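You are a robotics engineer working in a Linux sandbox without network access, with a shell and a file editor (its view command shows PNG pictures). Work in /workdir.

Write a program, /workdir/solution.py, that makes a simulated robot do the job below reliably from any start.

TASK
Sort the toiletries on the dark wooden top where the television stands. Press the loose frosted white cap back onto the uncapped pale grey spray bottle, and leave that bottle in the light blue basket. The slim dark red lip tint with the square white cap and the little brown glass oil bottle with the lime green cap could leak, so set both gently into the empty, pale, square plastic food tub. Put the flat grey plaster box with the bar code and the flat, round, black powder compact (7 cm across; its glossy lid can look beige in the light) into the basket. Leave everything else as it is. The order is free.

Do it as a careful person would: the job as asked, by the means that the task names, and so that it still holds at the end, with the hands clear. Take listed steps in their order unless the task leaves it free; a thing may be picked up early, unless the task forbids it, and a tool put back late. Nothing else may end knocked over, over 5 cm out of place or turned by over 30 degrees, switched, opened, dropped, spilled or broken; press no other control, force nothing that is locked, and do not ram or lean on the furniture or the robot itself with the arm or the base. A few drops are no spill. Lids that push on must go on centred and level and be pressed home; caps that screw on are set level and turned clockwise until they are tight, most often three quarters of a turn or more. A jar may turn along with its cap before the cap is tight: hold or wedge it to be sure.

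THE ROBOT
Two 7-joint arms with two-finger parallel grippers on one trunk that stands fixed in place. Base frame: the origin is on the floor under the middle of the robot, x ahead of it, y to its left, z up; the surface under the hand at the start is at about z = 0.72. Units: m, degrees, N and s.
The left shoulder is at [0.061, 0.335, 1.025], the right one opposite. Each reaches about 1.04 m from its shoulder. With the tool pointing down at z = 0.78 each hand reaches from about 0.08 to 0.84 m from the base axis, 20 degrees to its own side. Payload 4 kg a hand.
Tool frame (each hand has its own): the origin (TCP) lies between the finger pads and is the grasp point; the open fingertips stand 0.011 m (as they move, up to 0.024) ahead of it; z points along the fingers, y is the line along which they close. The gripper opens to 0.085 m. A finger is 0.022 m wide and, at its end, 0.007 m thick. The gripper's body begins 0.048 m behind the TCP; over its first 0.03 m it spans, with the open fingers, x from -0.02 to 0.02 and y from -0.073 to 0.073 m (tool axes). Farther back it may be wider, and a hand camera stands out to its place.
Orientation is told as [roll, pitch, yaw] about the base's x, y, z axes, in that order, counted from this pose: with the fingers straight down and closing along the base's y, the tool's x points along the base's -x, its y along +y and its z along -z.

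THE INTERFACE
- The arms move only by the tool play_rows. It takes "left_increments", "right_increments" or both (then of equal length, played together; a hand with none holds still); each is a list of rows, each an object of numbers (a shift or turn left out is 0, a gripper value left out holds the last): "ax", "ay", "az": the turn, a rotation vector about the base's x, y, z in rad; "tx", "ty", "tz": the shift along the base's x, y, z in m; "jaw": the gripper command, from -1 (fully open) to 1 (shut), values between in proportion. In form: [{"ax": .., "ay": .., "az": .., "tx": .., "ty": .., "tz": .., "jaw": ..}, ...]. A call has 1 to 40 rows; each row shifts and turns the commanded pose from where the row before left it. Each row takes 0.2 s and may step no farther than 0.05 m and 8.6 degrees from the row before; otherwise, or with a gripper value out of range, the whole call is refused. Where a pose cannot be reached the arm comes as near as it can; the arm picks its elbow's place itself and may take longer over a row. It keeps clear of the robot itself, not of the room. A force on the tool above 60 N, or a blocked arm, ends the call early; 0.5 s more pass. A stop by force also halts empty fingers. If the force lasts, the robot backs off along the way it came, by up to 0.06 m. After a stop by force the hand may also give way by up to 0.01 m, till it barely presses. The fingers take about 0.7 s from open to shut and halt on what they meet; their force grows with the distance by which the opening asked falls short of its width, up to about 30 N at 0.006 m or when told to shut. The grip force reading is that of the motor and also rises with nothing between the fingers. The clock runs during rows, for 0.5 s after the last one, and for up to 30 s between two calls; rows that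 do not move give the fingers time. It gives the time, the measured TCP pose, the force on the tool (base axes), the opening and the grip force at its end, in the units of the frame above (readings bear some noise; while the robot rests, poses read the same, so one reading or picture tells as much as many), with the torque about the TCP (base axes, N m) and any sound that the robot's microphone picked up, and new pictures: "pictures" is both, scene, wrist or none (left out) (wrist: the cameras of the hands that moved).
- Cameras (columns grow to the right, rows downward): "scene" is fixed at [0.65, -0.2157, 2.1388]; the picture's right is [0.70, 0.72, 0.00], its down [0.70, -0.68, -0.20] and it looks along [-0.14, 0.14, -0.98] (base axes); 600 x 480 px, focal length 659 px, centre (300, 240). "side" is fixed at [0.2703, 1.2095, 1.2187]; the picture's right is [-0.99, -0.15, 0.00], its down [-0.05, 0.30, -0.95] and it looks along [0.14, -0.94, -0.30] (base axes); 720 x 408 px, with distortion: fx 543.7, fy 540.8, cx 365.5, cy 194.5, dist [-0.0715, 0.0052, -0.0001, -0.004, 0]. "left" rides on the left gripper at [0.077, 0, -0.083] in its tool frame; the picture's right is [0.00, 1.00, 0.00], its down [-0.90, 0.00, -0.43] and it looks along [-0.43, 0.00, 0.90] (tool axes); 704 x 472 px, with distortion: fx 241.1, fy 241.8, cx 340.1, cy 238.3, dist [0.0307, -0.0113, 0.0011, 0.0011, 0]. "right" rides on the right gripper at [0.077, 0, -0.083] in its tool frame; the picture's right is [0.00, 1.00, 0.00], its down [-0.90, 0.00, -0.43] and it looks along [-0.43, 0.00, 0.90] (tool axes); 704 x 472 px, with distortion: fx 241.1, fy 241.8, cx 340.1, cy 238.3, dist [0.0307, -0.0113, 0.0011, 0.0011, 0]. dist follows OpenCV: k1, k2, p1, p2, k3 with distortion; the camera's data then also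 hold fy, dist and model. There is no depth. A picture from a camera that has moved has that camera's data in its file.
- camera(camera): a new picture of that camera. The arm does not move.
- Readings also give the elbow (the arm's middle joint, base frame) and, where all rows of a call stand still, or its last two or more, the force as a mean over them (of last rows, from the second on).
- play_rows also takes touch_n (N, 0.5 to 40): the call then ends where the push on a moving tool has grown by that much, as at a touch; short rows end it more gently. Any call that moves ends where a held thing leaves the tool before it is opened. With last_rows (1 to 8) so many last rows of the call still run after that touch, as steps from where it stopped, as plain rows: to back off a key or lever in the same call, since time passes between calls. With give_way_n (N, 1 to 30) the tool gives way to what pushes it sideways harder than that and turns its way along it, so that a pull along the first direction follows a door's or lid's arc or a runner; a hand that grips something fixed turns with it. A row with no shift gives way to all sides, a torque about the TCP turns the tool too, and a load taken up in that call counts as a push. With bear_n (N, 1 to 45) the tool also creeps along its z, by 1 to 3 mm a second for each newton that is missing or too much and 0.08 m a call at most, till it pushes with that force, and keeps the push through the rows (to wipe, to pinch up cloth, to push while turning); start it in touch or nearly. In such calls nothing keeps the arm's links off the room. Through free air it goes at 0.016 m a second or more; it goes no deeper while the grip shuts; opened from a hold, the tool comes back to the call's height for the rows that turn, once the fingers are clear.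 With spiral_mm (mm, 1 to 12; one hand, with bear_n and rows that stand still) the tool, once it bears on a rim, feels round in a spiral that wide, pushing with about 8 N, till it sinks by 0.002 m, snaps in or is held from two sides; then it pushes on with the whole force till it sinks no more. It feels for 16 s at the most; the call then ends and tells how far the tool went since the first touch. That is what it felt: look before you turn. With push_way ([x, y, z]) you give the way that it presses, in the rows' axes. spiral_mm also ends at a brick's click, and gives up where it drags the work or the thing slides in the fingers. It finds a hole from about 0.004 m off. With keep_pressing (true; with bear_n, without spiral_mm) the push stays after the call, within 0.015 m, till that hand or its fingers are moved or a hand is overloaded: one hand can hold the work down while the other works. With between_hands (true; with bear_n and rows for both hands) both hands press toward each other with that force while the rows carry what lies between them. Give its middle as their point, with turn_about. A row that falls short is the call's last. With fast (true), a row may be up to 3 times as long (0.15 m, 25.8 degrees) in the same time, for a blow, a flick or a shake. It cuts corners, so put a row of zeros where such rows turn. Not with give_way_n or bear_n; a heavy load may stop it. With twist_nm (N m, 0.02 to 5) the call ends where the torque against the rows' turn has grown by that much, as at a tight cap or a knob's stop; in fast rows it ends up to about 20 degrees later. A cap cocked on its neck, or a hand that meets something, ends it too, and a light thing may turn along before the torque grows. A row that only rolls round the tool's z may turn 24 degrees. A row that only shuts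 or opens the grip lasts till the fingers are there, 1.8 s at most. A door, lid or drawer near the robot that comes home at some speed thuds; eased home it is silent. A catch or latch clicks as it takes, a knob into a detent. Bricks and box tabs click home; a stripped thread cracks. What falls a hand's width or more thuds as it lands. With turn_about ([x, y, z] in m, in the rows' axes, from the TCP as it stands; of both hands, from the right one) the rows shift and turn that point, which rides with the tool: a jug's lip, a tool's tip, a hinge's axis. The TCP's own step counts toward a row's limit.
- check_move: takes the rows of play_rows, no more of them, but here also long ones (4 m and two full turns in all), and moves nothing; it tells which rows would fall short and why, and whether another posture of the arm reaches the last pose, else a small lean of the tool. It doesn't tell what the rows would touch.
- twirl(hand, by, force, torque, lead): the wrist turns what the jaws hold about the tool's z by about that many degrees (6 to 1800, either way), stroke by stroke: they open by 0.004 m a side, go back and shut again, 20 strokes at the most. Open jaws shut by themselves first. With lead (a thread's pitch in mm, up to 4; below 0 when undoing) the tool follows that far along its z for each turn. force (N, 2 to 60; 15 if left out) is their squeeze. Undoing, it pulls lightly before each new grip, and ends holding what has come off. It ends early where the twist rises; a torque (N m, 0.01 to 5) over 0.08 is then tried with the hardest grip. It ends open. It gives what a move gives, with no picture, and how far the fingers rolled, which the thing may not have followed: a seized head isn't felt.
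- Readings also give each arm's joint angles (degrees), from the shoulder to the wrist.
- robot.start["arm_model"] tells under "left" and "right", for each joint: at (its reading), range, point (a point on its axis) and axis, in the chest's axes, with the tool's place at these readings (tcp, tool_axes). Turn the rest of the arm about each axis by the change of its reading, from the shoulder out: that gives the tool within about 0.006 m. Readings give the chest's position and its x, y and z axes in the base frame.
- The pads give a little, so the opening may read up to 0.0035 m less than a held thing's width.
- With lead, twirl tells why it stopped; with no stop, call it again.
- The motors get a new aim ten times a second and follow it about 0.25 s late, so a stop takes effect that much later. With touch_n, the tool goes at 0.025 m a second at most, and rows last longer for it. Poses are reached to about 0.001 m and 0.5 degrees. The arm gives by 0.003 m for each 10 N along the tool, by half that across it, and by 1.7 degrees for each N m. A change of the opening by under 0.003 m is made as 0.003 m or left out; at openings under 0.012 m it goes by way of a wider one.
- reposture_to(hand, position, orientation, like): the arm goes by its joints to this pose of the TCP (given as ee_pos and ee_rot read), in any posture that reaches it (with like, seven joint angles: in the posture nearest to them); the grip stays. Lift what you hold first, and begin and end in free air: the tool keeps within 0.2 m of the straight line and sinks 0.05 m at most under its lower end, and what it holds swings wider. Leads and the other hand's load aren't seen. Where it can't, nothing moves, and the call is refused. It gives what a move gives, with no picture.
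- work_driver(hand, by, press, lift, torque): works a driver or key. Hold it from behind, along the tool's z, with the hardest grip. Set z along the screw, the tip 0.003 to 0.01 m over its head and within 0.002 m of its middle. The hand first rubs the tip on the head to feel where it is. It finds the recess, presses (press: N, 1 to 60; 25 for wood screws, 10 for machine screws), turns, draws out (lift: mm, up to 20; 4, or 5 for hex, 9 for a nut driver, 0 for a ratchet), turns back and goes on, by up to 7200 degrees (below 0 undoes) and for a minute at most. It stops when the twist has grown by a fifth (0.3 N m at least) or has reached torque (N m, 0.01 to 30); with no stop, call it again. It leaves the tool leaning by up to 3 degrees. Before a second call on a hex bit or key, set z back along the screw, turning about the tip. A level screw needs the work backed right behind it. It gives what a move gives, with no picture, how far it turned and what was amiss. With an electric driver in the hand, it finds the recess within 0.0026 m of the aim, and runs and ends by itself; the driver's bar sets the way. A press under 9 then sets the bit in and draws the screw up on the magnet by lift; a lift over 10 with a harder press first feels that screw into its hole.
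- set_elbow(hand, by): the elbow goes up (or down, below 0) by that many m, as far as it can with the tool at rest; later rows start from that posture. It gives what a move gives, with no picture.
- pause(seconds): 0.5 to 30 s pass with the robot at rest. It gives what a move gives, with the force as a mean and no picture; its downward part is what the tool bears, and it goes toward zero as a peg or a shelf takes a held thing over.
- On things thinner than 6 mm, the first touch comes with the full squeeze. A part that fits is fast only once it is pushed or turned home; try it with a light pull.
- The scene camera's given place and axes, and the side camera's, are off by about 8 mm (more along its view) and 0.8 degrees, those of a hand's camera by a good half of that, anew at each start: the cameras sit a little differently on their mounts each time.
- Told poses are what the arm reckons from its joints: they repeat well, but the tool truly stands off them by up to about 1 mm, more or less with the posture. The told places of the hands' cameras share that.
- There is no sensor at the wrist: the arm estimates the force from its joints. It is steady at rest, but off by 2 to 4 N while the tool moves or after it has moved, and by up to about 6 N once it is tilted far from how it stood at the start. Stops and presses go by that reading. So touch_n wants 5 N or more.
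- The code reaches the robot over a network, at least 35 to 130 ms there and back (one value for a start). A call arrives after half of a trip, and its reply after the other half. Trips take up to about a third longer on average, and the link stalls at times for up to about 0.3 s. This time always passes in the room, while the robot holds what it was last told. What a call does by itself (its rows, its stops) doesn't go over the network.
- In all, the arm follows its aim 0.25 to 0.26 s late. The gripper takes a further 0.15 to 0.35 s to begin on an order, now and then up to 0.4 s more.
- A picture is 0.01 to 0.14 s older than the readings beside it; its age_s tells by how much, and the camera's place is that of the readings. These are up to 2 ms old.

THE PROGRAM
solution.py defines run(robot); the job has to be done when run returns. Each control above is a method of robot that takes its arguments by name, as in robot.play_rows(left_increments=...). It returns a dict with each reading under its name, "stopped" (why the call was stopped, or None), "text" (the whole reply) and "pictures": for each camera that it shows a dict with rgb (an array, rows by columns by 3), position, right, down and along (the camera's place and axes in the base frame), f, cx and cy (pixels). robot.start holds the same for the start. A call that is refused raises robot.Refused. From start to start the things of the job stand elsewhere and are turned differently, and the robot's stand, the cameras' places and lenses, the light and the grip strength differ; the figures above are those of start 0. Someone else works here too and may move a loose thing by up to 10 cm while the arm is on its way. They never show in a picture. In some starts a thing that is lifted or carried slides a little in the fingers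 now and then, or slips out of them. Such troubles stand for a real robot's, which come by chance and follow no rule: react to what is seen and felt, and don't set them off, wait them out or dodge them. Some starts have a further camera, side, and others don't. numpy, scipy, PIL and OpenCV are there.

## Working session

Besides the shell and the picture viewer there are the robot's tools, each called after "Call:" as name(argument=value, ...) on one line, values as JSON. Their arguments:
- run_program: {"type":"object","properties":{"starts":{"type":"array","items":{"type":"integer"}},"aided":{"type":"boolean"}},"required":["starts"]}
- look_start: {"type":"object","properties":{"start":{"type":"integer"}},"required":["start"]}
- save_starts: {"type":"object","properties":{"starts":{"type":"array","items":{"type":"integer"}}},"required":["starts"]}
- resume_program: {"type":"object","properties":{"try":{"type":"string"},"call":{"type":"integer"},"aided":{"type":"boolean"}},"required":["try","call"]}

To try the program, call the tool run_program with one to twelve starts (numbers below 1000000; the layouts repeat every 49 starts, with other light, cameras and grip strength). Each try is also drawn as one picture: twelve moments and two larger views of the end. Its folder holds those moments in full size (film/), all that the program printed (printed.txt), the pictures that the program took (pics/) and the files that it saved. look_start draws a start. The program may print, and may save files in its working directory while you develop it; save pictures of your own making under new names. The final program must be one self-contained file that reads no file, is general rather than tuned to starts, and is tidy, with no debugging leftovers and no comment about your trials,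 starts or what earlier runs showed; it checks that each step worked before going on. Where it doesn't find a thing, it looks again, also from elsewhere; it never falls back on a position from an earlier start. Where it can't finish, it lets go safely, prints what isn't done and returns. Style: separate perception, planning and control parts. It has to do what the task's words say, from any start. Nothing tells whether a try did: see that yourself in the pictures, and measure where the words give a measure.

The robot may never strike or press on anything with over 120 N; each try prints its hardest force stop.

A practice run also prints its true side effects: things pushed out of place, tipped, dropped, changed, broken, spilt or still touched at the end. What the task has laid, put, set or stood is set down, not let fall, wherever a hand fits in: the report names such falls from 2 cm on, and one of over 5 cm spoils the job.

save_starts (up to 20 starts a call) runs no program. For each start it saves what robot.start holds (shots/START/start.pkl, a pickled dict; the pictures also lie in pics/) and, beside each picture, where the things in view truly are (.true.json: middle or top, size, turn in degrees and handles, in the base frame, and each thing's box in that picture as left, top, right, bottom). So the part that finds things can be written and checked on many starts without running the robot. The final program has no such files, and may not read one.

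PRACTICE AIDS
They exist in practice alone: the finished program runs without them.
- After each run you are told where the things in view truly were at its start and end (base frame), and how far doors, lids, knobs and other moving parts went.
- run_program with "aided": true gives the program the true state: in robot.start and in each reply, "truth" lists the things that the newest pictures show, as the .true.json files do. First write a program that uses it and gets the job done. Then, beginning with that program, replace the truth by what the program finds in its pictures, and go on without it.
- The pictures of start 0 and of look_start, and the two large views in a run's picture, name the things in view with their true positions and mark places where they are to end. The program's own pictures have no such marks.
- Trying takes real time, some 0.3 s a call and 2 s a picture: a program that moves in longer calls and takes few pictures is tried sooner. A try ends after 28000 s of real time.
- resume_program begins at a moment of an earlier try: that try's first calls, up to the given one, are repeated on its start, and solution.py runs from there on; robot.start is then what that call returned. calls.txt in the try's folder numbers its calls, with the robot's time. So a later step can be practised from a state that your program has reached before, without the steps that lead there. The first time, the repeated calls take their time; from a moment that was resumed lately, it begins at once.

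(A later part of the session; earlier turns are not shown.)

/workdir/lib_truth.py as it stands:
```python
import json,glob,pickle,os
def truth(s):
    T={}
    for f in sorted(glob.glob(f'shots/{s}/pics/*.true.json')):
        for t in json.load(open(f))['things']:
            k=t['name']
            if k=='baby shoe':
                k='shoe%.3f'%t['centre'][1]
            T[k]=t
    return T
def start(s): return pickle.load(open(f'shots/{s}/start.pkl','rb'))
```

```bash
cd /workdir; python3 -c "
from lib_truth import *
import numpy as np
# in the frame of start 0
for s in range(49):
    T=truth(s); st=start(s)
    b=T['plastic basket']; a=np.radians(-103-b['yaw']); R=np.array([[np.cos(a),-np.sin(a)],[np.sin(a),np.cos(a)]])
    W=lambda p:R@(np.array(p[:2])-b['centre'][:2])+[0.46,-0.117]
    def f(k):
        if k not in T: return '--'
        t=T[k]; return '%.2f,%.2f'%tuple(W(t['centre']))
    def g(k):
        if k not in T: return '--'
        t=T[k]; return '%.2f,%.2f'%tuple(t['centre'][:2])
    print(s,'robot %.2f,%.2f %3d'%(*W([0,0]),np.degrees(a).round()),'W:',f('powder compact'),f('food box'),f('hair oil bottle'),f('plaster box'),'B:',g('powder compact'),g('food box'),'L',np.round(st['left_ee_pos'],2),'R',np.round(st['right_ee_pos'],2),len(st['pictures']),st['pictures']['left']['rgb'].shape[:2],st['pictures']['left']['f'], st['chest position'][2])
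"
```

```text
0 robot 0.00,0.00   0 W: 0.47,0.09 0.57,0.37 0.56,0.12 0.42,-0.41 B: 0.47,0.09 0.57,0.37 L [0.43 0.16 1.1 ] R [ 0.49 -0.23  1.04] 4 (472, 704) 241.1 1.0246
1 robot 0.00,0.00   0 W: 0.58,0.24 0.56,0.43 0.56,0.12 0.42,-0.41 B: 0.58,0.24 0.56,0.43 L [0.42 0.18 1.07] R [ 0.44 -0.14  1.13] 4 (472, 704) 241.1 1.0247
2 robot 0.05,-0.55  45 W: 0.42,0.32 0.54,0.21 0.56,0.12 0.42,-0.41 B: 0.88,0.36 0.89,0.19 L [0.42 0.19 1.1 ] R [ 0.45 -0.11  1.13] 4 (472, 704) 241.1 1.0249
3 robot 0.05,-0.60  45 W: 0.44,0.07 0.50,0.21 0.56,0.12 0.42,-0.41 B: 0.74,0.20 0.89,0.25 L [0.5  0.33 1.06] R [ 0.44 -0.14  1.1 ] 4 (472, 704) 241.1 1.0248
4 robot 0.05,-0.50  45 W: 0.44,0.09 0.49,0.24 0.56,0.12 0.42,-0.41 B: 0.69,0.14 0.84,0.21 L [0.43 0.17 1.11] R [ 0.49 -0.23  1.04] 4 (472, 704) 241.1 1.0248
5 robot 0.05,-0.55  45 W: 0.45,0.31 0.42,0.17 0.56,0.12 0.42,-0.41 B: 0.89,0.33 0.77,0.24 L [0.38 0.25 1.12] R [ 0.43 -0.16  1.1 ] 4 (472, 704) 241.1 1.0246
6 robot 0.05,-0.55  45 W: 0.48,0.07 0.43,0.29 0.56,0.12 0.42,-0.41 B: 0.74,0.14 0.86,0.32 L [0.49 0.24 1.06] R [ 0.43 -0.15  1.08] 4 (472, 704) 241.1 1.0247
7 robot 0.05,-0.50  45 W: 0.42,0.09 0.46,0.29 0.56,0.12 0.42,-0.41 B: 0.68,0.15 0.85,0.27 L [0.4  0.23 1.14] R [ 0.44 -0.14  1.11] 4 (472, 704) 241.1 1.0245
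8 robot 0.05,-0.55  45 W: 0.55,0.19 0.42,0.26 0.56,0.12 0.42,-0.41 B: 0.88,0.17 0.84,0.31 L [0.46 0.3  1.06] R [ 0.44 -0.15  1.12] 4 (472, 704) 241.1 1.0249
9 robot 0.10,-0.50  45 W: 0.47,0.07 0.45,0.22 0.56,0.12 0.42,-0.41 B: 0.67,0.14 0.76,0.27 L [0.46 0.29 1.06] R [ 0.43 -0.15  1.12] 4 (472, 704) 241.1 1.0249
10 robot 0.10,-0.55  45 W: 0.49,0.24 0.42,0.37 0.56,0.12 0.42,-0.41 B: 0.83,0.28 0.88,0.42 L [0.47 0.35 1.06] R [ 0.44 -0.14  1.09] 4 (472, 704) 241.1 1.0248
11 robot -0.00,-0.60   0 W: 0.45,0.11 0.57,0.28 0.56,0.12 0.42,-0.41 B: 0.45,0.71 0.57,0.88 L [0.38 0.44 1.12] R [0.38 0.02 1.02] 4 (472, 704) 241.1 1.0248
12 robot -0.00,-0.55   0 W: 0.45,0.13 0.51,0.37 0.56,0.12 0.42,-0.41 B: 0.45,0.68 0.52,0.92 L [0.45 0.6  1.06] R [0.37 0.05 1.08] 4 (472, 704) 241.1 1.0248
13 robot 0.10,-0.55  45 W: 0.48,0.07 0.50,0.31 0.56,0.12 0.42,-0.41 B: 0.71,0.17 0.89,0.32 L [0.48 0.25 1.04] R [ 0.43 -0.15  1.14] 4 (472, 704) 241.1 1.0248
14 robot 0.05,-0.50  45 W: 0.59,0.25 0.46,0.27 0.56,0.12 0.42,-0.41 B: 0.92,0.15 0.83,0.25 L [0.49 0.24 1.04] R [ 0.43 -0.15  1.14] 4 (472, 704) 241.1 1.025
15 robot 0.05,-0.60  45 W: 0.41,0.09 0.50,0.26 0.56,0.12 0.42,-0.41 B: 0.74,0.23 0.93,0.29 L [0.45 0.31 1.12] R [ 0.45 -0.1   1.1 ] 4 (472, 704) 241.1 1.0247
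16 robot 0.10,-0.50  45 W: 0.41,0.16 0.45,0.37 0.56,0.12 0.42,-0.41 B: 0.69,0.25 0.86,0.36 L [0.46 0.29 1.05] R [ 0.45 -0.08  1.07] 4 (472, 704) 241.1 1.0249
17 robot 0.05,-0.55  45 W: 0.47,0.11 0.44,0.39 0.56,0.12 0.42,-0.41 B: 0.76,0.17 0.94,0.38 L [0.41 0.21 1.14] R [ 0.43 -0.16  1.11] 4 (472, 704) 241.1 1.0248
18 robot 0.05,-0.55  45 W: 0.49,0.07 0.43,0.35 0.56,0.12 0.42,-0.41 B: 0.75,0.13 0.90,0.37 L [0.47 0.27 1.06] R [ 0.51 -0.17  1.05] 4 (472, 704) 241.1 1.0247
19 robot 0.05,-0.50  45 W: 0.45,0.20 0.50,0.38 0.56,0.12 0.42,-0.41 B: 0.78,0.21 0.94,0.30 L [0.47 0.28 1.09] R [ 0.42 -0.19  1.13] 4 (472, 704) 241.1 1.025
20 robot -0.00,-0.60  45 W: 0.46,0.07 0.47,0.22 0.56,0.12 0.42,-0.41 B: 0.81,0.15 0.91,0.25 L [0.43 0.17 1.07] R [ 0.44 -0.13  1.07] 4 (472, 704) 241.1 1.0247
21 robot 0.05,-0.50  45 W: 0.49,0.07 0.58,0.32 0.56,0.12 0.42,-0.41 B: 0.72,0.10 0.95,0.21 L [0.49 0.24 1.06] R [ 0.43 -0.17  1.07] 4 (472, 704) 241.1 1.0246
22 robot 0.10,-0.50  45 W: 0.59,0.27 0.43,0.24 0.56,0.12 0.42,-0.41 B: 0.89,0.20 0.76,0.29 L [0.39 0.25 1.11] R [ 0.43 -0.15  1.06] 4 (472, 704) 241.1 1.0248
23 robot 0.05,-0.50  45 W: 0.46,0.07 0.43,0.43 0.56,0.12 0.42,-0.41 B: 0.69,0.11 0.93,0.39 L [0.39 0.23 1.11] R [ 0.45 -0.11  1.09] 4 (472, 704) 241.1 1.0248
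24 robot 0.10,-0.55  45 W: 0.43,0.06 0.50,0.22 0.56,0.12 0.42,-0.41 B: 0.66,0.20 0.83,0.26 L [0.45 0.31 1.11] R [ 0.43 -0.16  1.12] 4 (472, 704) 241.1 1.0249
25 robot 0.05,-0.55  45 W: 0.46,0.09 0.56,0.24 0.56,0.12 0.42,-0.41 B: 0.74,0.16 0.92,0.20 L [0.4  0.23 1.1 ] R [ 0.43 -0.17  1.07] 4 (472, 704) 241.1 1.0251
26 robot 0.10,-0.55  45 W: 0.47,0.22 0.43,0.37 0.56,0.12 0.42,-0.41 B: 0.81,0.28 0.89,0.42 L [0.46 0.29 1.08] R [ 0.37 -0.05  1.1 ] 4 (472, 704) 241.1 1.0248
27 robot -0.00,-0.60   0 W: 0.47,0.09 0.56,0.28 0.56,0.12 0.42,-0.41 B: 0.47,0.69 0.56,0.88 L [0.45 0.61 1.06] R [0.37 0.02 1.05] 4 (472, 704) 241.1 1.0248
28 robot -0.00,-0.55  45 W: 0.45,0.08 0.46,0.31 0.56,0.12 0.42,-0.41 B: 0.76,0.13 0.94,0.28 L [0.5  0.22 1.05] R [ 0.42 -0.18  1.13] 4 (472, 704) 241.1 1.0248
29 robot 0.05,-0.60  45 W: 0.47,0.07 0.48,0.23 0.56,0.12 0.42,-0.41 B: 0.78,0.18 0.89,0.28 L [0.41 0.21 1.1 ] R [ 0.44 -0.14  1.14] 4 (472, 704) 241.1 1.0248
30 robot 0.05,-0.50  45 W: 0.41,0.21 0.47,0.38 0.56,0.12 0.42,-0.41 B: 0.75,0.25 0.93,0.33 L [0.46 0.29 1.07] R [ 0.36 -0.1   1.14] 4 (472, 704) 241.1 1.0248
31 robot -0.00,-0.60  45 W: 0.45,0.10 0.42,0.26 0.56,0.12 0.42,-0.41 B: 0.81,0.18 0.91,0.32 L [0.39 0.24 1.12] R [ 0.44 -0.13  1.1 ] 4 (472, 704) 241.1 1.0249
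32 robot 0.05,-0.50  45 W: 0.47,0.18 0.56,0.36 0.56,0.12 0.42,-0.41 B: 0.78,0.19 0.97,0.24 L [0.42 0.19 1.09] R [ 0.42 -0.19  1.14] 4 (472, 704) 241.1 1.0249
33 robot 0.05,-0.55  45 W: 0.42,0.25 0.56,0.21 0.56,0.12 0.42,-0.41 B: 0.83,0.30 0.90,0.18 L [0.41 0.2  1.12] R [ 0.44 -0.12  1.08] 4 (472, 704) 241.1 1.025
34 robot -0.00,-0.60  45 W: 0.41,0.12 0.49,0.24 0.56,0.12 0.42,-0.41 B: 0.80,0.21 0.94,0.25 L [0.41 0.21 1.14] R [ 0.44 -0.15  1.06] 4 (472, 704) 241.1 1.0249
35 robot -0.20,0.00   0 W: 0.58,0.24 0.44,0.43 0.56,0.12 0.42,-0.41 B: 0.78,0.24 0.64,0.43 L [0.42 0.2  1.13] R [ 0.42 -0.19  1.12] 4 (472, 704) 241.1 1.0249
36 robot 0.05,-0.60  45 W: 0.45,0.09 0.57,0.23 0.56,0.12 0.42,-0.41 B: 0.77,0.21 0.96,0.22 L [0.41 0.22 1.11] R [ 0.37 -0.08  1.13] 4 (472, 704) 241.1 1.0249
37 robot 0.05,-0.60  45 W: 0.49,0.08 0.42,0.25 0.56,0.12 0.42,-0.41 B: 0.79,0.17 0.87,0.34 L [0.37 0.27 1.15] R [ 0.44 -0.14  1.06] 4 (472, 704) 241.1 1.0248
38 robot -0.00,-0.55  45 W: 0.43,0.09 0.50,0.27 0.56,0.12 0.42,-0.41 B: 0.76,0.14 0.94,0.23 L [0.43 0.17 1.08] R [ 0.44 -0.13  1.11] 4 (472, 704) 241.1 1.0249
39 robot 0.05,-0.55  45 W: 0.50,0.11 0.52,0.31 0.56,0.12 0.42,-0.41 B: 0.79,0.15 0.95,0.28 L [0.49 0.23 1.06] R [ 0.51 -0.19  1.05] 4 (472, 704) 241.1 1.0247
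40 robot 0.05,-0.60  45 W: 0.44,0.08 0.42,0.21 0.56,0.12 0.42,-0.41 B: 0.75,0.21 0.83,0.31 L [0.45 0.3  1.11] R [ 0.45 -0.11  1.05] 4 (472, 704) 241.1 1.025
41 robot 0.05,-0.55  45 W: 0.43,0.17 0.43,0.42 0.56,0.12 0.42,-0.41 B: 0.77,0.24 0.95,0.42 L [0.47 0.27 1.06] R [ 0.36 -0.1   1.14] 4 (472, 704) 241.1 1.0247
42 robot 0.05,-0.50  45 W: 0.58,0.25 0.42,0.33 0.56,0.12 0.42,-0.41 B: 0.90,0.15 0.85,0.33 L [0.42 0.2  1.09] R [ 0.44 -0.12  1.1 ] 4 (472, 704) 241.1 1.0248
43 robot 0.05,-0.50  45 W: 0.41,0.08 0.50,0.40 0.56,0.12 0.42,-0.41 B: 0.67,0.16 0.95,0.32 L [0.49 0.24 1.04] R [ 0.43 -0.16  1.05] 4 (472, 704) 241.1 1.0247
44 robot 0.05,-0.55  45 W: 0.45,0.10 0.47,0.37 0.56,0.12 0.42,-0.41 B: 0.74,0.18 0.95,0.35 L [0.46 0.29 1.09] R [ 0.44 -0.14  1.11] 4 (472, 704) 241.1 1.025
45 robot -0.00,-0.50  45 W: 0.44,0.06 0.47,0.32 0.56,0.12 0.42,-0.41 B: 0.71,0.09 0.92,0.25 L [0.51 0.26 1.04] R [ 0.48 -0.26  1.07] 4 (472, 704) 241.1 1.0248
46 robot -0.10,0.00   0 W: 0.47,0.15 0.52,0.41 0.56,0.12 0.42,-0.41 B: 0.57,0.15 0.62,0.41 L [0.41 0.21 1.1 ] R [ 0.43 -0.17  1.12] 4 (472, 704) 241.1 1.0248
47 robot -0.00,-0.50  45 W: 0.42,0.10 0.48,0.33 0.56,0.12 0.42,-0.41 B: 0.72,0.12 0.93,0.24 L [0.42 0.18 1.07] R [ 0.43 -0.17  1.13] 4 (472, 704) 241.1 1.0249
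48 robot -0.00,-0.55  45 W: 0.43,0.06 0.44,0.26 0.56,0.12 0.42,-0.41 B: 0.74,0.13 0.88,0.26 L [0.41 0.2  1.09] R [ 0.42 -0.18  1.12] 4 (472, 704) 241.1 1.0247
```

```bash
cd /workdir; python3 -c "
from lib_truth import *
import numpy as np
seen={}
for s in range(49):
    T=truth(s)
    b=T['plastic basket']; a=np.radians(-103-b['yaw']); R=np.array([[np.cos(a),-np.sin(a)],[np.sin(a),np.cos(a)]])
    W=lambda p:R@(np.array(p[:2])-b['centre'][:2])+[0.46,-0.117]
    for k,t in T.items():
        if k.startswith('shoe'): continue
        if k not in seen:
            seen[k]=1
            print(s,k,np.round(W(t['centre']),3),t['centre'][2],t.get('yaw',0)+round(np.degrees(a)),{a:b for a,b in t.items() if a not in('name','centre','yaw','box')})
"
python3 -c "
import cv2,numpy as np
ims=[cv2.imread(f'shots/{s}/pics/000_right.png')[:300,100:604] for s in (0,2,9,20)]
ims=[cv2.resize(i,None,fx=1.8,fy=1.8,interpolation=cv2.INTER_CUBIC) for i in ims]
cv2.imwrite('pics/m1.png',np.vstack([np.hstack(ims[:2]),np.hstack(ims[2:])]))
"
```

```text
0 face mist bottle [ 0.48  -0.199] 0.779 30.0 {'size': [0.039, 0.039, 0.112], 'tilt': 0, 'foot_top_z': [0.723, 0.835]}
0 lip tint [ 0.433 -0.029] 0.757 -65.0 {'size': [0.018, 0.018, 0.068], 'tilt': 0, 'foot_top_z': [0.723, 0.791]}
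0 food box [0.574 0.371] 0.745 168.0 {'size': [0.092, 0.092, 0.05], 'tilt': 0, 'foot_top_z': [0.72, 0.77]}
0 hair oil bottle [0.56 0.12] 0.755 -90.0 {'size': [0.021, 0.021, 0.07], 'tilt': 0, 'foot_top_z': [0.72, 0.79]}
0 powder compact [0.475 0.087] 0.725 -103.0 {'size': [0.068, 0.068, 0.011], 'tilt': 0, 'foot_top_z': [0.72, 0.731]}
0 plastic basket [ 0.46  -0.117] 0.774 -103.0 {'size': [0.221, 0.161, 0.109], 'tilt': 0, 'foot_top_z': [0.72, 0.829], 'handles': [[0.485, -0.011, 0.823], [0.436, -0.223, 0.823]]}
0 plaster box [ 0.422 -0.412] 0.729 -40.0 {'size': [0.06, 0.047, 0.018], 'tilt': 0, 'foot_top_z': [0.72, 0.738]}
0 face mist bottle button [ 0.48  -0.199] 0.848 0 {'handles': [[0.48, -0.199, 0.855]], 'moves': 'slides', 'axis': [0.0, 0.0, -1.0], 'now': -0.0, 'shut_open': [0.0, 0.005]}
0 television [ 0.676 -0.265] 0.925 -90.0 {'size': [0.74, 0.183, 0.411], 'tilt': 0, 'foot_top_z': [0.72, 1.131]}
0 body scrub tube [ 0.438 -0.18 ] 0.782 -171.0 {'size': [0.078, 0.035, 0.098], 'tilt': 180, 'foot_top_z': [0.733, 0.831]}
0 day cream tube [ 0.406 -0.153] 0.78 161.0 {'size': [0.054, 0.03, 0.094], 'tilt': 180, 'foot_top_z': [0.733, 0.827]}
0 face wash tube [ 0.412 -0.12 ] 0.782 140.0 {'size': [0.052, 0.03, 0.098], 'tilt': 180, 'foot_top_z': [0.733, 0.831]}
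0 face mist bottle cap [ 0.52 -0.29] 0.738 -90.0 {'size': [0.039, 0.039, 0.036], 'tilt': 0, 'foot_top_z': [0.72, 0.756]}
0 lip tint cap [ 0.433 -0.029] 0.803 -65.0 {'size': [0.018, 0.018, 0.042], 'tilt': 0, 'foot_top_z': [0.782, 0.824]}
1 lid [0.56 0.12] 0.787 -90.0 {'size': [0.015, 0.015, 0.013], 'tilt': 0, 'foot_top_z': [0.78, 0.793]}
2 pill box lid [ 0.451 -0.375] 0.732 45 {'handles': [[0.397, -0.138, 0.731]], 'moves': 'turns', 'axis': [0.92, 0.39, 0.01], 'pivot': [0.416, -0.182, 0.729], 'now': -0.0, 'shut_open': [0.0, 105.0]}
3 pill box [ 0.451 -0.377] 0.724 -112.0 {'size': [0.024, 0.046, 0.009], 'tilt': 1, 'foot_top_z': [0.72, 0.729]}
3 battery pack [ 0.508 -0.442] 0.728 -86.0 {'size': [0.106, 0.056, 0.016], 'tilt': 0, 'foot_top_z': [0.72, 0.736]}
3 floss box lid [ 0.567 -0.367] 0.733 45 {'handles': [[0.519, -0.18, 0.732]], 'moves': 'turns', 'axis': [0.85, 0.53, 0.0], 'pivot': [0.543, -0.219, 0.73], 'now': -0.0, 'shut_open': [0.0, 105.0]}
4 floss box [ 0.567 -0.366] 0.725 -103.0 {'size': [0.03, 0.044, 0.01], 'tilt': 0, 'foot_top_z': [0.72, 0.73]}
4 eraser [ 0.538 -0.385] 0.724 -85.0 {'size': [0.017, 0.011, 0.008], 'tilt': 0, 'foot_top_z': [0.72, 0.728]}
4 paper slip [ 0.456 -0.316] 0.72 45 {'corners': [[0.407, -0.206, 0.72], [0.465, -0.14, 0.72], [0.427, -0.107, 0.72], [0.369, -0.174, 0.72]], 'top_z': 0.72, 'own_corners': [[0.427, -0.107, 0.72], [0.369, -0.174, 0.72], [0.407, -0.206, 0.72], [0.465, -0.14, 0.72]], 'lies_open': 1.0}
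11 coat button [ 0.549 -0.521] 0.722 -90.0 {'size': [0.018, 0.018, 0.004], 'tilt': 0, 'foot_top_z': [0.72, 0.723]}
11 earbud case lid [ 0.596 -0.554] 0.738 0 {'handles': [[0.57, 0.044, 0.736]], 'moves': 'turns', 'axis': [-0.07, 1.0, 0.0], 'pivot': [0.622, 0.048, 0.734], 'now': -0.0, 'shut_open': [0.0, 105.0]}
11 finger ring [ 0.558 -0.493] 0.723 -90.0 {'size': [0.016, 0.016, 0.002], 'tilt': 0, 'foot_top_z': [0.722, 0.724]}
12 cotton pad box [0.592 0.001] 0.775 -90.0 {'size': [0.118, 0.07, 0.11], 'tilt': 0, 'foot_top_z': [0.72, 0.83]}
12 powder compact lid [0.447 0.126] 0.735 0 {'handles': [[0.415, 0.69, 0.735]], 'moves': 'turns', 'axis': [0.4, 0.92, 0.0], 'pivot': [0.479, 0.662, 0.732], 'now': -0.0, 'shut_open': [0.0, 110.0]}
12 soap box [ 0.483 -0.063] 0.74 -13.0 {'size': [0.088, 0.052, 0.035], 'tilt': 0, 'foot_top_z': [0.723, 0.758]}
13 day cream tube cap [ 0.405 -0.152] 0.732 161.0 {'size': [0.029, 0.029, 0.018], 'tilt': 180, 'foot_top_z': [0.723, 0.741]}
```

View /workdir/pics/m1.png

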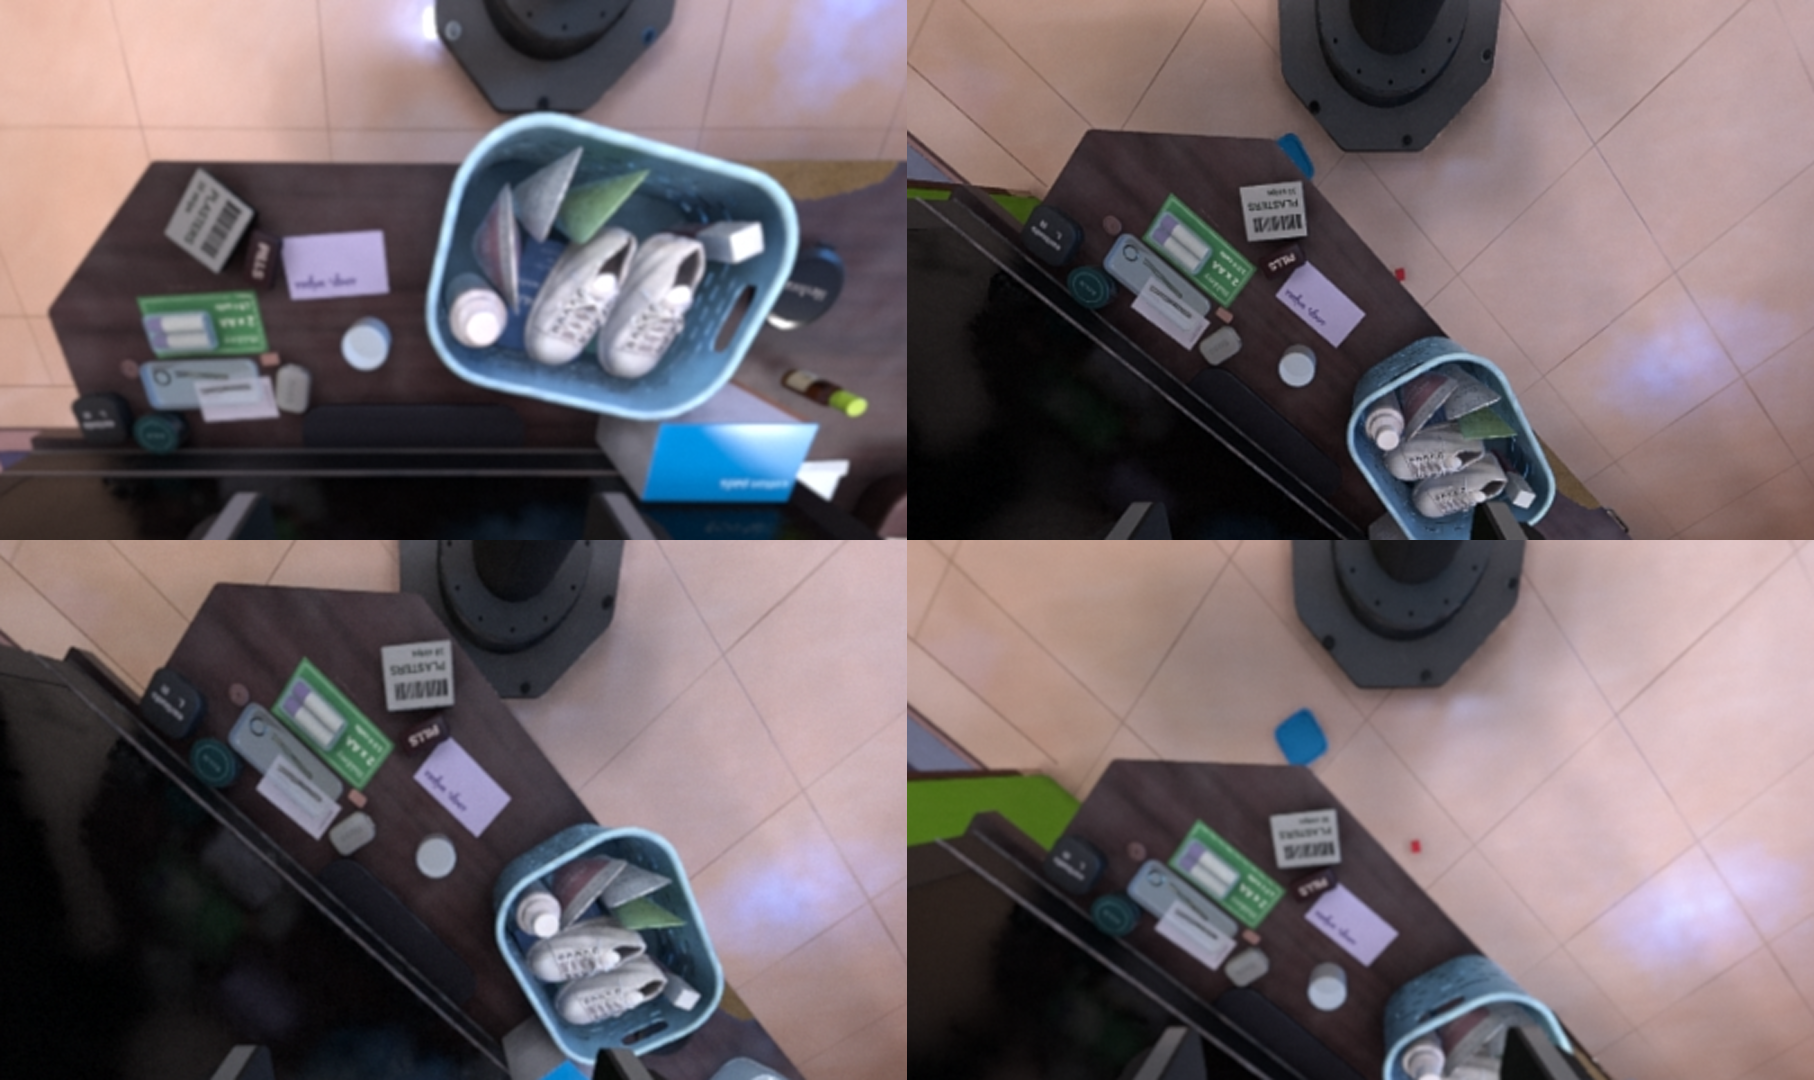

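```bash
mkdir -p /workdir/dev && cd /workdir && cat > dev/base0.py <<'E'
import numpy as np, time, pickle
from scipy.spatial.transform import Rotation as Rot
R0=np.diag([-1.,1,-1])
def rpy(r,p,y): return Rot.from_euler('xyz',[r,p,y],degrees=True).as_matrix()@R0
def to_rpy(R): return Rot.from_matrix(R@R0).as_euler('xyz',degrees=True)
def tool(yaw,tilt=0,side=0):
    # tilt>0: fingers lean away from the camera side
    return Rot.from_euler('z',yaw,degrees=True).as_matrix()@Rot.from_euler('y',-tilt,degrees=True).as_matrix()@Rot.from_euler('x',side,degrees=True).as_matrix()@R0
class Arm:
    def __init__(s,robot,h,st): s.r=robot; s.h=h; s.st=st
    def up(s,r):
        s.st.update({k:v for k,v in r.items()}); return r
    @property
    def p(s): return np.array(s.st[s.h+'_ee_pos'])
    @property
    def R(s): return rpy(*s.st[s.h+'_ee_rot'])
    def rows(s,p,R=None,step=0.04,astep=8,jaw=None,p0=None,R0_=None):
        p0=s.p if p0 is None else p0; Ra=s.R if R0_ is None else R0_
        R=Ra if R is None else R
        d=np.array(p)-p0; w=Rot.from_matrix(R@Ra.T).as_rotvec()
        n=int(max(1,np.ceil(np.linalg.norm(d)/step),np.ceil(np.degrees(np.linalg.norm(w))/astep)))
        row=dict(zip(['tx','ty','tz','ax','ay','az'],map(float,np.r_[d,w]/n)))
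        if jaw is not None: row['jaw']=jaw
        return [dict(row) for _ in range(n)]
    def play(s,rows,**k):
        r=s.up(s.r.play_rows(**{s.h+'_increments':rows},**k))
        if r['stopped']: print('STOP',r['stopped'])
        return r
    def go(s,p,R=None,step=0.04,jaw=None,**k):
        r=s.play(s.rows(p,R,step,jaw=jaw),**k)
        print(s.h,'go',np.round(p,4),'->',s.p,s.st[s.h+'_ee_rot'],s.st[s.h+'_joint angles'],'F',s.st[s.h+'_ft_force'],'o',s.st[s.h+'_opening'],s.st[s.h+'_finger_force'],'t',r['time_s'])
        return r
E
cat dev/base0.py > solution.py; cat >> solution.py <<'E'
def run(robot):
    st=dict(robot.start); A=Arm(robot,'right',st); L=Arm(robot,'left',st)
    t=time.time()
    r=A.go([0.47,-0.2,1.0],tool(0),pictures='both'); print(r['text']); print({k:v for k,v in r.items() if k not in('text','pictures')})
    print(robot.check_move(right_increments=A.rows(A.p,tool(-60))))
    print(robot.check_move(right_increments=A.rows(A.p,tool(60))))
    print(robot.check_move(right_increments=A.rows([0.9,-0.2,0.9],step=1)))
    for p,R in [([0.52,-0.12,0.92],tool(0,-15)),([0.5,-0.2,0.89],tool(0,0)),([0.5,-0.04,0.88],tool(0,-10)),([0.44,-0.12,0.88],tool(0,15)),([0.46,-0.12,0.90],tool(60,0)),([0.44,-0.26,0.88],tool(60,30)),([0.48,-0.29,0.88],tool(0,0)),([0.5,-0.29,0.80],tool(0,0)),([0.45,-0.41,0.80],tool(0,0))]:
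        A.go(p,R,pictures='wrist')
    A.go([0.4,-0.41,1.0],tool(0))
    for p,R in [([0.5,0.1,0.88],tool(0)),([0.5,0.11,0.80],tool(0,10)),([0.55,0.37,0.84],tool(0)),([0.46,0.02,0.88],tool(-60,20))]:
        L.go(p,R,pictures='wrist')
    print(time.time()-t)
E
```

```text
(no output)
```

Call:
run_program(starts=[0], aided=true)

```text
start 0: the program ran to its end; ended at 29 s after 18 calls; force stops 0; side effects: none; picture: runs/004_start0/film.png
truly, at the start (base frame, m): face mist bottle middle [0.48, -0.199, 0.779], turned 30.0 degrees; lip tint middle [0.433, -0.029, 0.757], turned -65.0 degrees; food box middle [0.574, 0.371, 0.745], turned 168.0 degrees; hair oil bottle middle [0.56, 0.12, 0.755], turned -90.0 degrees; powder compact middle [0.475, 0.087, 0.725], turned -103.0 degrees; plastic basket middle [0.46, -0.117, 0.774], turned -103.0 degrees; plaster box middle [0.422, -0.412, 0.729], turned -40.0 degrees; face mist bottle button middle [0.48, -0.199, 0.848], slid to -0.0 (shut 0.0, open 0.005); television middle [0.676, -0.265, 0.925], turned -90.0 degrees; body scrub tube middle [0.438, -0.18, 0.782], turned -171.0 degrees; day cream tube middle [0.406, -0.153, 0.78], turned 161.0 degrees; baby shoe middle [0.482, -0.12, 0.774]; face wash tube middle [0.412, -0.12, 0.782], turned 140.0 degrees; face mist bottle cap middle [0.52, -0.29, 0.738], turned -90.0 degrees; baby shoe middle [0.491, -0.062, 0.774]; lip tint cap middle [0.433, -0.029, 0.803], turned -65.0 degrees
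truly, at the end (base frame, m): face mist bottle middle [0.48, -0.199, 0.779], turned 30.0 degrees; lip tint middle [0.433, -0.029, 0.757], turned -65.0 degrees; food box middle [0.574, 0.371, 0.745], turned 168.0 degrees; hair oil bottle middle [0.56, 0.12, 0.755], turned -90.0 degrees; powder compact middle [0.475, 0.087, 0.725], turned -103.0 degrees; plastic basket middle [0.46, -0.117, 0.774], turned -103.0 degrees; plaster box middle [0.422, -0.412, 0.729], turned -40.0 degrees; lip tint cap middle [0.433, -0.029, 0.803], turned -65.0 degrees; baby shoe middle [0.491, -0.062, 0.774]; powder compact lid middle [0.475, 0.087, 0.735], turned to -0.0 degrees (shut 0.0, open 110.0); soap box middle [0.484, -0.063, 0.74], turned -13.0 degrees; lid middle [0.56, 0.12, 0.787], turned -90.0 degrees; cotton pad box middle [0.593, 0.001, 0.775], turned -90.0 degrees; baby shoe middle [0.482, -0.12, 0.774]; face wash tube middle [0.412, -0.12, 0.782], turned 140.0 degrees; face mask box middle [0.481, -0.129, 0.74], turned -103.0 degrees
truly, parts that move: face mist bottle button slides from 0 (shut) to 5 (open) mm: -0 at the start, -0 to -0 on the way, -0 at the end; pill box lid turns from 0 (shut) to 105 (open) degrees: -0 at the start, -0 to -0 on the way, -0 at the end; floss box lid turns from 0 (shut) to 105 (open) degrees: -0 at the start, -0 to -0 on the way, -0 at the end; powder compact lid turns from 0 (shut) to 110 (open) degrees: -0 at the start, -0 to -0 on the way, -0 at the end; television power button slides from 0 (shut) to 2 (open) mm: -0 at the start, -0 to -0 on the way, -0 at the end
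.766], [0.435, -0.044, 0.764], [0.434, -0.065, 0.764], [0.535, -0.08, 0.764]], 'top_z': 0.81}, {'name': 'face mask box', 'centre': [0.481, -0.129, 0.74], 'size': [0.075, 0.088, 0.035], 'yaw': -103.0, 'tilt': 0, 'foot_top_z': [0.723, 0.758]}], 'pictures': {}}
right go [ 0.52 -0.12  0.92] -> [ 0.5202 -0.1204  0.9213] [0.0, 15.0, -0.1] [-2.6, 54.0, -55.3, 67.0, 31.5, 89.0, 133.2] F [-1.0, -0.2, 2.3] o 0.0852 0.1 t 3.4
right go [ 0.5  -0.2   0.89] -> [ 0.5006 -0.1993  0.8894] [0.2, 0.3, 0.1] [-17.4, 43.0, -56.4, 95.8, 39.1, 63.4, 129.6] F [-1.5, -0.8, 2.5] o 0.0852 0.1 t 5.4
right go [ 0.5  -0.04  0.88] -> [ 0.4999 -0.0407  0.8799] [-0.1, 9.7, 0.0] [6.3, 54.6, -52.7, 72.1, 34.3, 78.3, 123.5] F [-0.4, -2.0, 1.0] o 0.0852 0.1 t 7.5
right go [ 0.44 -0.12  0.88] -> [ 0.4392 -0.1192  0.8799] [0.0, -14.8, -0.1] [-0.6, 31.4, -49.8, 115.0, 52.0, 44.3, 98.7] F [-0.9, 0.6, 1.2] o 0.0852 0.1 t 9.7
right go [ 0.46 -0.12  0.9 ] -> [ 0.4601 -0.12    0.9007] [0.2, -0.1, 60.3] [-11.7, 48.0, -69.5, 96.6, 47.4, 70.3, 171.0] F [-0.1, 0.0, 0.4] o 0.0852 0.1 t 12.1
right go [ 0.44 -0.26  0.88] -> [ 0.4403 -0.2599  0.8798] [0.2, -30.3, 59.7] [-62.4, 65.2, -93.4, 127.1, 70.0, 47.7, 175.7] F [-0.1, 0.1, 0.9] o 0.0852 0.0 t 13.5
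right go [ 0.48 -0.29  0.88] -> [ 0.4796 -0.2888  0.8793] [-0.3, 0.4, 0.1] [-35.7, 48.3, -70.7, 103.7, 50.1, 67.1, 128.1] F [-0.9, 0.9, 0.0] o 0.0852 0.0 t 15.9
right go [ 0.5  -0.29  0.8 ] -> [ 0.5007 -0.2911  0.8004] [0.0, -0.1, 0.1] [-31.9, 56.3, -63.3, 104.6, 59.3, 59.8, 124.0] F [-1.1, -0.3, 1.4] o 0.0852 0.2 t 17.9
right go [ 0.45 -0.41  0.8 ] -> [ 0.4489 -0.4104  0.8004] [0.2, -0.1, 0.1] [-52.0, 54.2, -65.4, 113.4, 61.3, 57.0, 135.4] F [-0.2, -1.3, 0.1] o 0.0852 0.1 t 19.3
right go [ 0.4  -0.41  1.  ] -> [ 0.4011 -0.4089  1.0003] [0.0, -0.1, 0.1] [-70.0, 36.5, -90.5, 104.4, 37.4, 78.7, 151.0] F [-1.5, -0.7, 0.8] o 0.0852 0.0 t 21.2
left go [0.5  0.1  0.88] -> [0.4994 0.0994 0.8794] [0.1, 0.1, 0.1] [15.2, 36.7, -19.8, 89.9, 14.1, 56.1, 140.6] F [0.8, 0.9, 1.2] o 0.0852 0.1 t 23.4
left go [0.5  0.11 0.8 ] -> [0.5003 0.1103 0.8009] [-0.4, -10.1, 0.0] [22.0, 38.3, -10.6, 105.7, 23.2, 29.6, 130.5] F [1.3, 0.5, -0.7] o 0.0852 0.0 t 24.6
left go [0.55 0.37 0.84] -> [0.5502 0.3699 0.8396] [0.0, 0.0, -0.2] [-22.8, 41.5, -29.3, 93.3, 24.4, 51.7, 164.5] F [0.6, 1.3, -1.1] o 0.0852 0.0 t 26.5
left go [0.46 0.02 0.88] -> [0.4606 0.0199 0.8797] [0.4, -19.9, -60.0] [-4.9, 41.3, -57.7, 107.7, 50.2, 36.4, 162.1] F [0.3, 3.1, -1.6] o 0.0852 0.0 t 29.1
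30.203137636184692
```

```bash
cd /workdir; ls runs/004_start0 runs/004_start0/pics | head -50; cut -c1-700 runs/004_start0/printed.txt | head -40; cat runs/004_start0/calls.txt | cut -c1-200 | head -5
```

```text
runs/004_start0:
calls.txt
film
film.png
pics
printed.txt
solution.py

runs/004_start0/pics:
000_left.json
000_left.png
000_right.json
000_right.png
000_scene.json
000_scene.png
000_side.json
000_side.png
001_right.json
001_right.png
001_scene.json
001_scene.png
005_right.json
005_right.png
006_right.json
006_right.png
007_right.json
007_right.png
009_right.json
009_right.png
010_right.json
010_right.png
011_right.json
011_right.png
013_right.json
013_right.png
014_right.json
014_right.png
015_right.json
015_right.png
018_left.json
018_left.png
019_left.json
019_left.png
021_left.json
021_left.png
022_left.json
022_left.png
right go [ 0.47 -0.2   1.  ] -> [ 0.4696 -0.2002  0.9994] [-0.1, -0.1, -0.1] [-22.6, 32.6, -64.6, 90.9, 30.3, 75.9, 133.9] F [-0.6, 0.1, 1.1] o 0.0852 0.1 t 1.0
time_s: 1.0
left_ee_pos: [0.4307, 0.1611, 1.1046]
left_ee_rot: [0.0, 0.1, 0.1]
left_ft_force: [0.1, 0.0, 0.0]
left_moment: [0.0, 0.0, 0.01]
left_opening: 0.0852
left_finger_force: 0.2
left_joint angles: [8.1, 14.3, -21.6, 80.3, 5.2, 86.5, 150.4]
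left_elbow: [0.161, 0.321, 1.433]
right_ee_pos: [0.4696, -0.2002, 0.9994]
right_ee_rot: [-0.1, -0.1, -0.1]
right_ft_force: [-0.6, 0.1, 1.1]
right_moment: [0.1, -0.06, -0.07]
right_opening: 0.0852
right_finger_force: 0.1
right_joint angles: [-22.6, 32.6, -64.6, 90.9, 30.3, 75.9, 133.9]
right_elbow: [0.261, -0.4241, 1.383]
right joints allow a turn about the tool's z of: [340.0, -70.0]
chest position: [-0.0, -0.0, 1.0246]
chest axes: [[1.0, 0.0, 0.0], [0.0, 1.0, 0.0], [0.0, 0.0, 1.0]]
{'stopped': None, 'time_s': 1.0, 'left_ee_pos': [0.4307, 0.1611, 1.1046], 'left_ee_rot': [0.0, 0.1, 0.1], 'left_ft_force': [0.1, 0.0, 0.0], 'left_moment': [0.0, 0.0, 0.01], 'left_opening': 0.0852, 'left_finger_force': 0.2, 'left_joint angles': [8.1, 14.3, -21.6, 80.3, 5.2, 86.5, 150.4], 'left_elbow': [0.161, 0.321, 1.433], 'right_ee_pos': [0.4696, -0.2002, 0.9994], 'right_ee_rot': [-0.1, -0.1, -0.1], 'right_ft_force': [-0.6, 0.1, 1.1], 'right_moment': [0.1, -0.06, -0.07], 'right_opening': 0.0852, 'right_finger_force': 0.1, 'right_joint angles': [-22.6, 32.6, -64.6, 90.9, 30.3, 75.9, 133.9], 'right_elbow': [0.261, -0.4241, 1.383], "right joints allow a turn about the tool's z of": [340.0, -70
{'stopped': None, 'text': 'every row is in reach', 'every row is in reach': '', 'truth': [{'name': 'face mist bottle', 'centre': [0.48, -0.199, 0.779], 'size': [0.039, 0.039, 0.112], 'yaw': 30.0, 'tilt': 0, 'foot_top_z': [0.723, 0.835]}, {'name': 'lip tint', 'centre': [0.433, -0.029, 0.757], 'size': [0.018, 0.018, 0.068], 'yaw': -65.0, 'tilt': 0, 'foot_top_z': [0.723, 0.791]}, {'name': 'food box', 'centre': [0.574, 0.371, 0.745], 'size': [0.092, 0.092, 0.05], 'yaw': 168.0, 'tilt': 0, 'foot_top_z': [0.72, 0.77]}, {'name': 'hair oil bottle', 'centre': [0.56, 0.12, 0.755], 'size': [0.021, 0.021, 0.07], 'yaw':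 -90.0, 'tilt': 0, 'foot_top_z': [0.72, 0.79]}, {'name': 'powder compact', 'centre': [0
{'stopped': None, 'text': 'every row is in reach', 'every row is in reach': '', 'truth': [{'name': 'face mist bottle', 'centre': [0.48, -0.199, 0.779], 'size': [0.039, 0.039, 0.112], 'yaw': 30.0, 'tilt': 0, 'foot_top_z': [0.723, 0.835]}, {'name': 'lip tint', 'centre': [0.433, -0.029, 0.757], 'size': [0.018, 0.018, 0.068], 'yaw': -65.0, 'tilt': 0, 'foot_top_z': [0.723, 0.791]}, {'name': 'food box', 'centre': [0.574, 0.371, 0.745], 'size': [0.092, 0.092, 0.05], 'yaw': 168.0, 'tilt': 0, 'foot_top_z': [0.72, 0.77]}, {'name': 'hair oil bottle', 'centre': [0.56, 0.12, 0.755], 'size': [0.021, 0.021, 0.07], 'yaw': -90.0, 'tilt': 0, 'foot_top_z': [0.72, 0.79]}, {'name': 'powder compact', 'centre': [0
{'stopped': None, 'text': 'right hand would fall short: row 1 (row 1: joint 4 at its end (1 is at the shoulder); short by 0.153 m and 0.0 degrees; no clear posture reaches the last pose from here)', 'right hand would fall short': 'row 1 (row 1: joint 4 at its end (1 is at the shoulder); short by 0.153 m and 0.0 degrees; no clear posture reaches the last pose from here)', 'truth': [{'name': 'face mist bottle', 'centre': [0.48, -0.199, 0.779], 'size': [0.039, 0.039, 0.112], 'yaw': 30.0, 'tilt': 0, 'foot_top_z': [0.723, 0.835]}, {'name': 'lip tint', 'centre': [0.433, -0.029, 0.757], 'size': [0.018, 0.018, 0.068], 'yaw': -65.0, 'tilt': 0, 'foot_top_z': [0.723, 0.791]}, {'name': 'food box', 'cent
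right go [ 0.52 -0.12  0.92] -> [ 0.5202 -0.1204  0.9213] [0.0, 15.0, -0.1] [-2.6, 54.0, -55.3, 67.0, 31.5, 89.0, 133.2] F [-1.0, -0.2, 2.3] o 0.0852 0.1 t 3.4
right go [ 0.5  -0.2   0.89] -> [ 0.5006 -0.1993  0.8894] [0.2, 0.3, 0.1] [-17.4, 43.0, -56.4, 95.8, 39.1, 63.4, 129.6] F [-1.5, -0.8, 2.5] o 0.0852 0.1 t 5.4
right go [ 0.5  -0.04  0.88] -> [ 0.4999 -0.0407  0.8799] [-0.1, 9.7, 0.0] [6.3, 54.6, -52.7, 72.1, 34.3, 78.3, 123.5] F [-0.4, -2.0, 1.0] o 0.0852 0.1 t 7.5
right go [ 0.44 -0.12  0.88] -> [ 0.4392 -0.1192  0.8799] [0.0, -14.8, -0.1] [-0.6, 31.4, -49.8, 115.0, 52.0, 44.3, 98.7] F [-0.9, 0.6, 1.2] o 0.0852 0.1 t 9.7
right go [ 0.46 -0.12  0.9 ] -> [ 0.4601 -0.12    0.9007] [0.2, -0.1, 60.3] [-11.7, 48.0, -69.5, 96.6, 47.4, 70.3, 171.0] F [-0.1, 0.0, 0.4] o 0.0852 0.1 t 12.1
right go [ 0.44 -0.26  0.88] -> [ 0.4403 -0.2599  0.8798] [0.2, -30.3, 59.7] [-62.4, 65.2, -93.4, 127.1, 70.0, 47.7, 175.7] F [-0.1, 0.1, 0.9] o 0.0852 0.0 t 13.5
right go [ 0.48 -0.29  0.88] -> [ 0.4796 -0.2888  0.8793] [-0.3, 0.4, 0.1] [-35.7, 48.3, -70.7, 103.7, 50.1, 67.1, 128.1] F [-0.9, 0.9, 0.0] o 0.0852 0.0 t 15.9
right go [ 0.5  -0.29  0.8 ] -> [ 0.5007 -0.2911  0.8004] [0.0, -0.1, 0.1] [-31.9, 56.3, -63.3, 104.6, 59.3, 59.8, 124.0] F [-1.1, -0.3, 1.4] o 0.0852 0.2 t 17.9
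right go [ 0.45 -0.41  0.8 ] -> [ 0.4489 -0.4104  0.8004] [0.2, -0.1, 0.1] [-52.0, 54.2, -65.4, 113.4, 61.3, 57.0, 135.4] F [-0.2, -1.3, 0.1] o 0.0852 0.1 t 19.3
right go [ 0.4  -0.41  1.  ] -> [ 0.4011 -0.4089  1.0003] [0.0, -0.1, 0.1] [-70.0, 36.5, -90.5, 104.4, 37.4, 78.7, 151.0] F [-1.5, -0.7, 0.8] o 0.0852 0.0 t 21.2
left go [0.5  0.1  0.88] -> [0.4994 0.0994 0.8794] [0.1, 0.1, 0.1] [15.2, 36.7, -19.8, 89.9, 14.1, 56.1, 140.6] F [0.8, 0.9, 1.2] o 0.0852 0.1 t 23.4
left go [0.5  0.11 0.8 ] -> [0.5003 0.1103 0.8009] [-0.4, -10.1, 0.0] [22.0, 38.3, -10.6, 105.7, 23.2, 29.6, 130.5] F [1.3, 0.5, -0.7] o 0.0852 0.0 t 24.6
left go [0.55 0.37 0.84] -> [0.5502 0.3699 0.8396] [0.0, 0.0, -0.2] [-22.8, 41.5, -29.3, 93.3, 24.4, 51.7, 164.5] F [0.6, 1.3, -1.1] o 0.0852 0.0 t 26.5
left go [0.46 0.02 0.88] -> [0.4606 0.0199 0.8797] [0.4, -19.9, -60.0] [-4.9, 41.3, -57.7, 107.7, 50.2, 36.4, 162.1] F [0.3, 3.1, -1.6] o 0.0852 0.0 t 29.1
30.203137636184692
1 1.0 s play_rows
2 1.1 s check_move
3 1.2 s check_move
4 1.3 s check_move
5 3.4 s play_rows
```

```bash
cd /workdir; cat > dev/mont.py <<'E'
import sys,cv2,numpy as np
def mont(files,out,cols=2,crop=None,s=1.0,label=True):
    ims=[]
    for f in files:
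        im=cv2.imread(f) if isinstance(f,str) else f.copy()
        if crop: im=im[crop[1]:crop[3],crop[0]:crop[2]]
        if s!=1: im=cv2.resize(im,None,fx=s,fy=s,interpolation=cv2.INTER_CUBIC if s>1 else cv2.INTER_AREA)
        im=np.ascontiguousarray(im)
        if label and isinstance(f,str): cv2.putText(im,f.replace('runs/','').replace('/pics','')[-34:],(2,12),0,0.45,(0,255,255),1)
        ims.append(im)
    H=max(i.shape[0] for i in ims); W=max(i.shape[1] for i in ims)
    ims=[cv2.copyMakeBorder(i,0,H-i.shape[0],0,W-i.shape[1],cv2.BORDER_CONSTANT) for i in ims]
    while len(ims)%cols: ims.append(np.zeros_like(ims[0]))
    cv2.imwrite(out,np.vstack([np.hstack(ims[i:i+cols]) for i in range(0,len(ims),cols)]))
E
python3 -c "
from dev.mont import *
d='runs/004_start0/pics/'
mont([d+f+'.png' for f in ['006_right','007_right','009_right','010_right']],'pics/m1.png',2,(120,20,600,380),1.7)"
```

```text
(no output)
```

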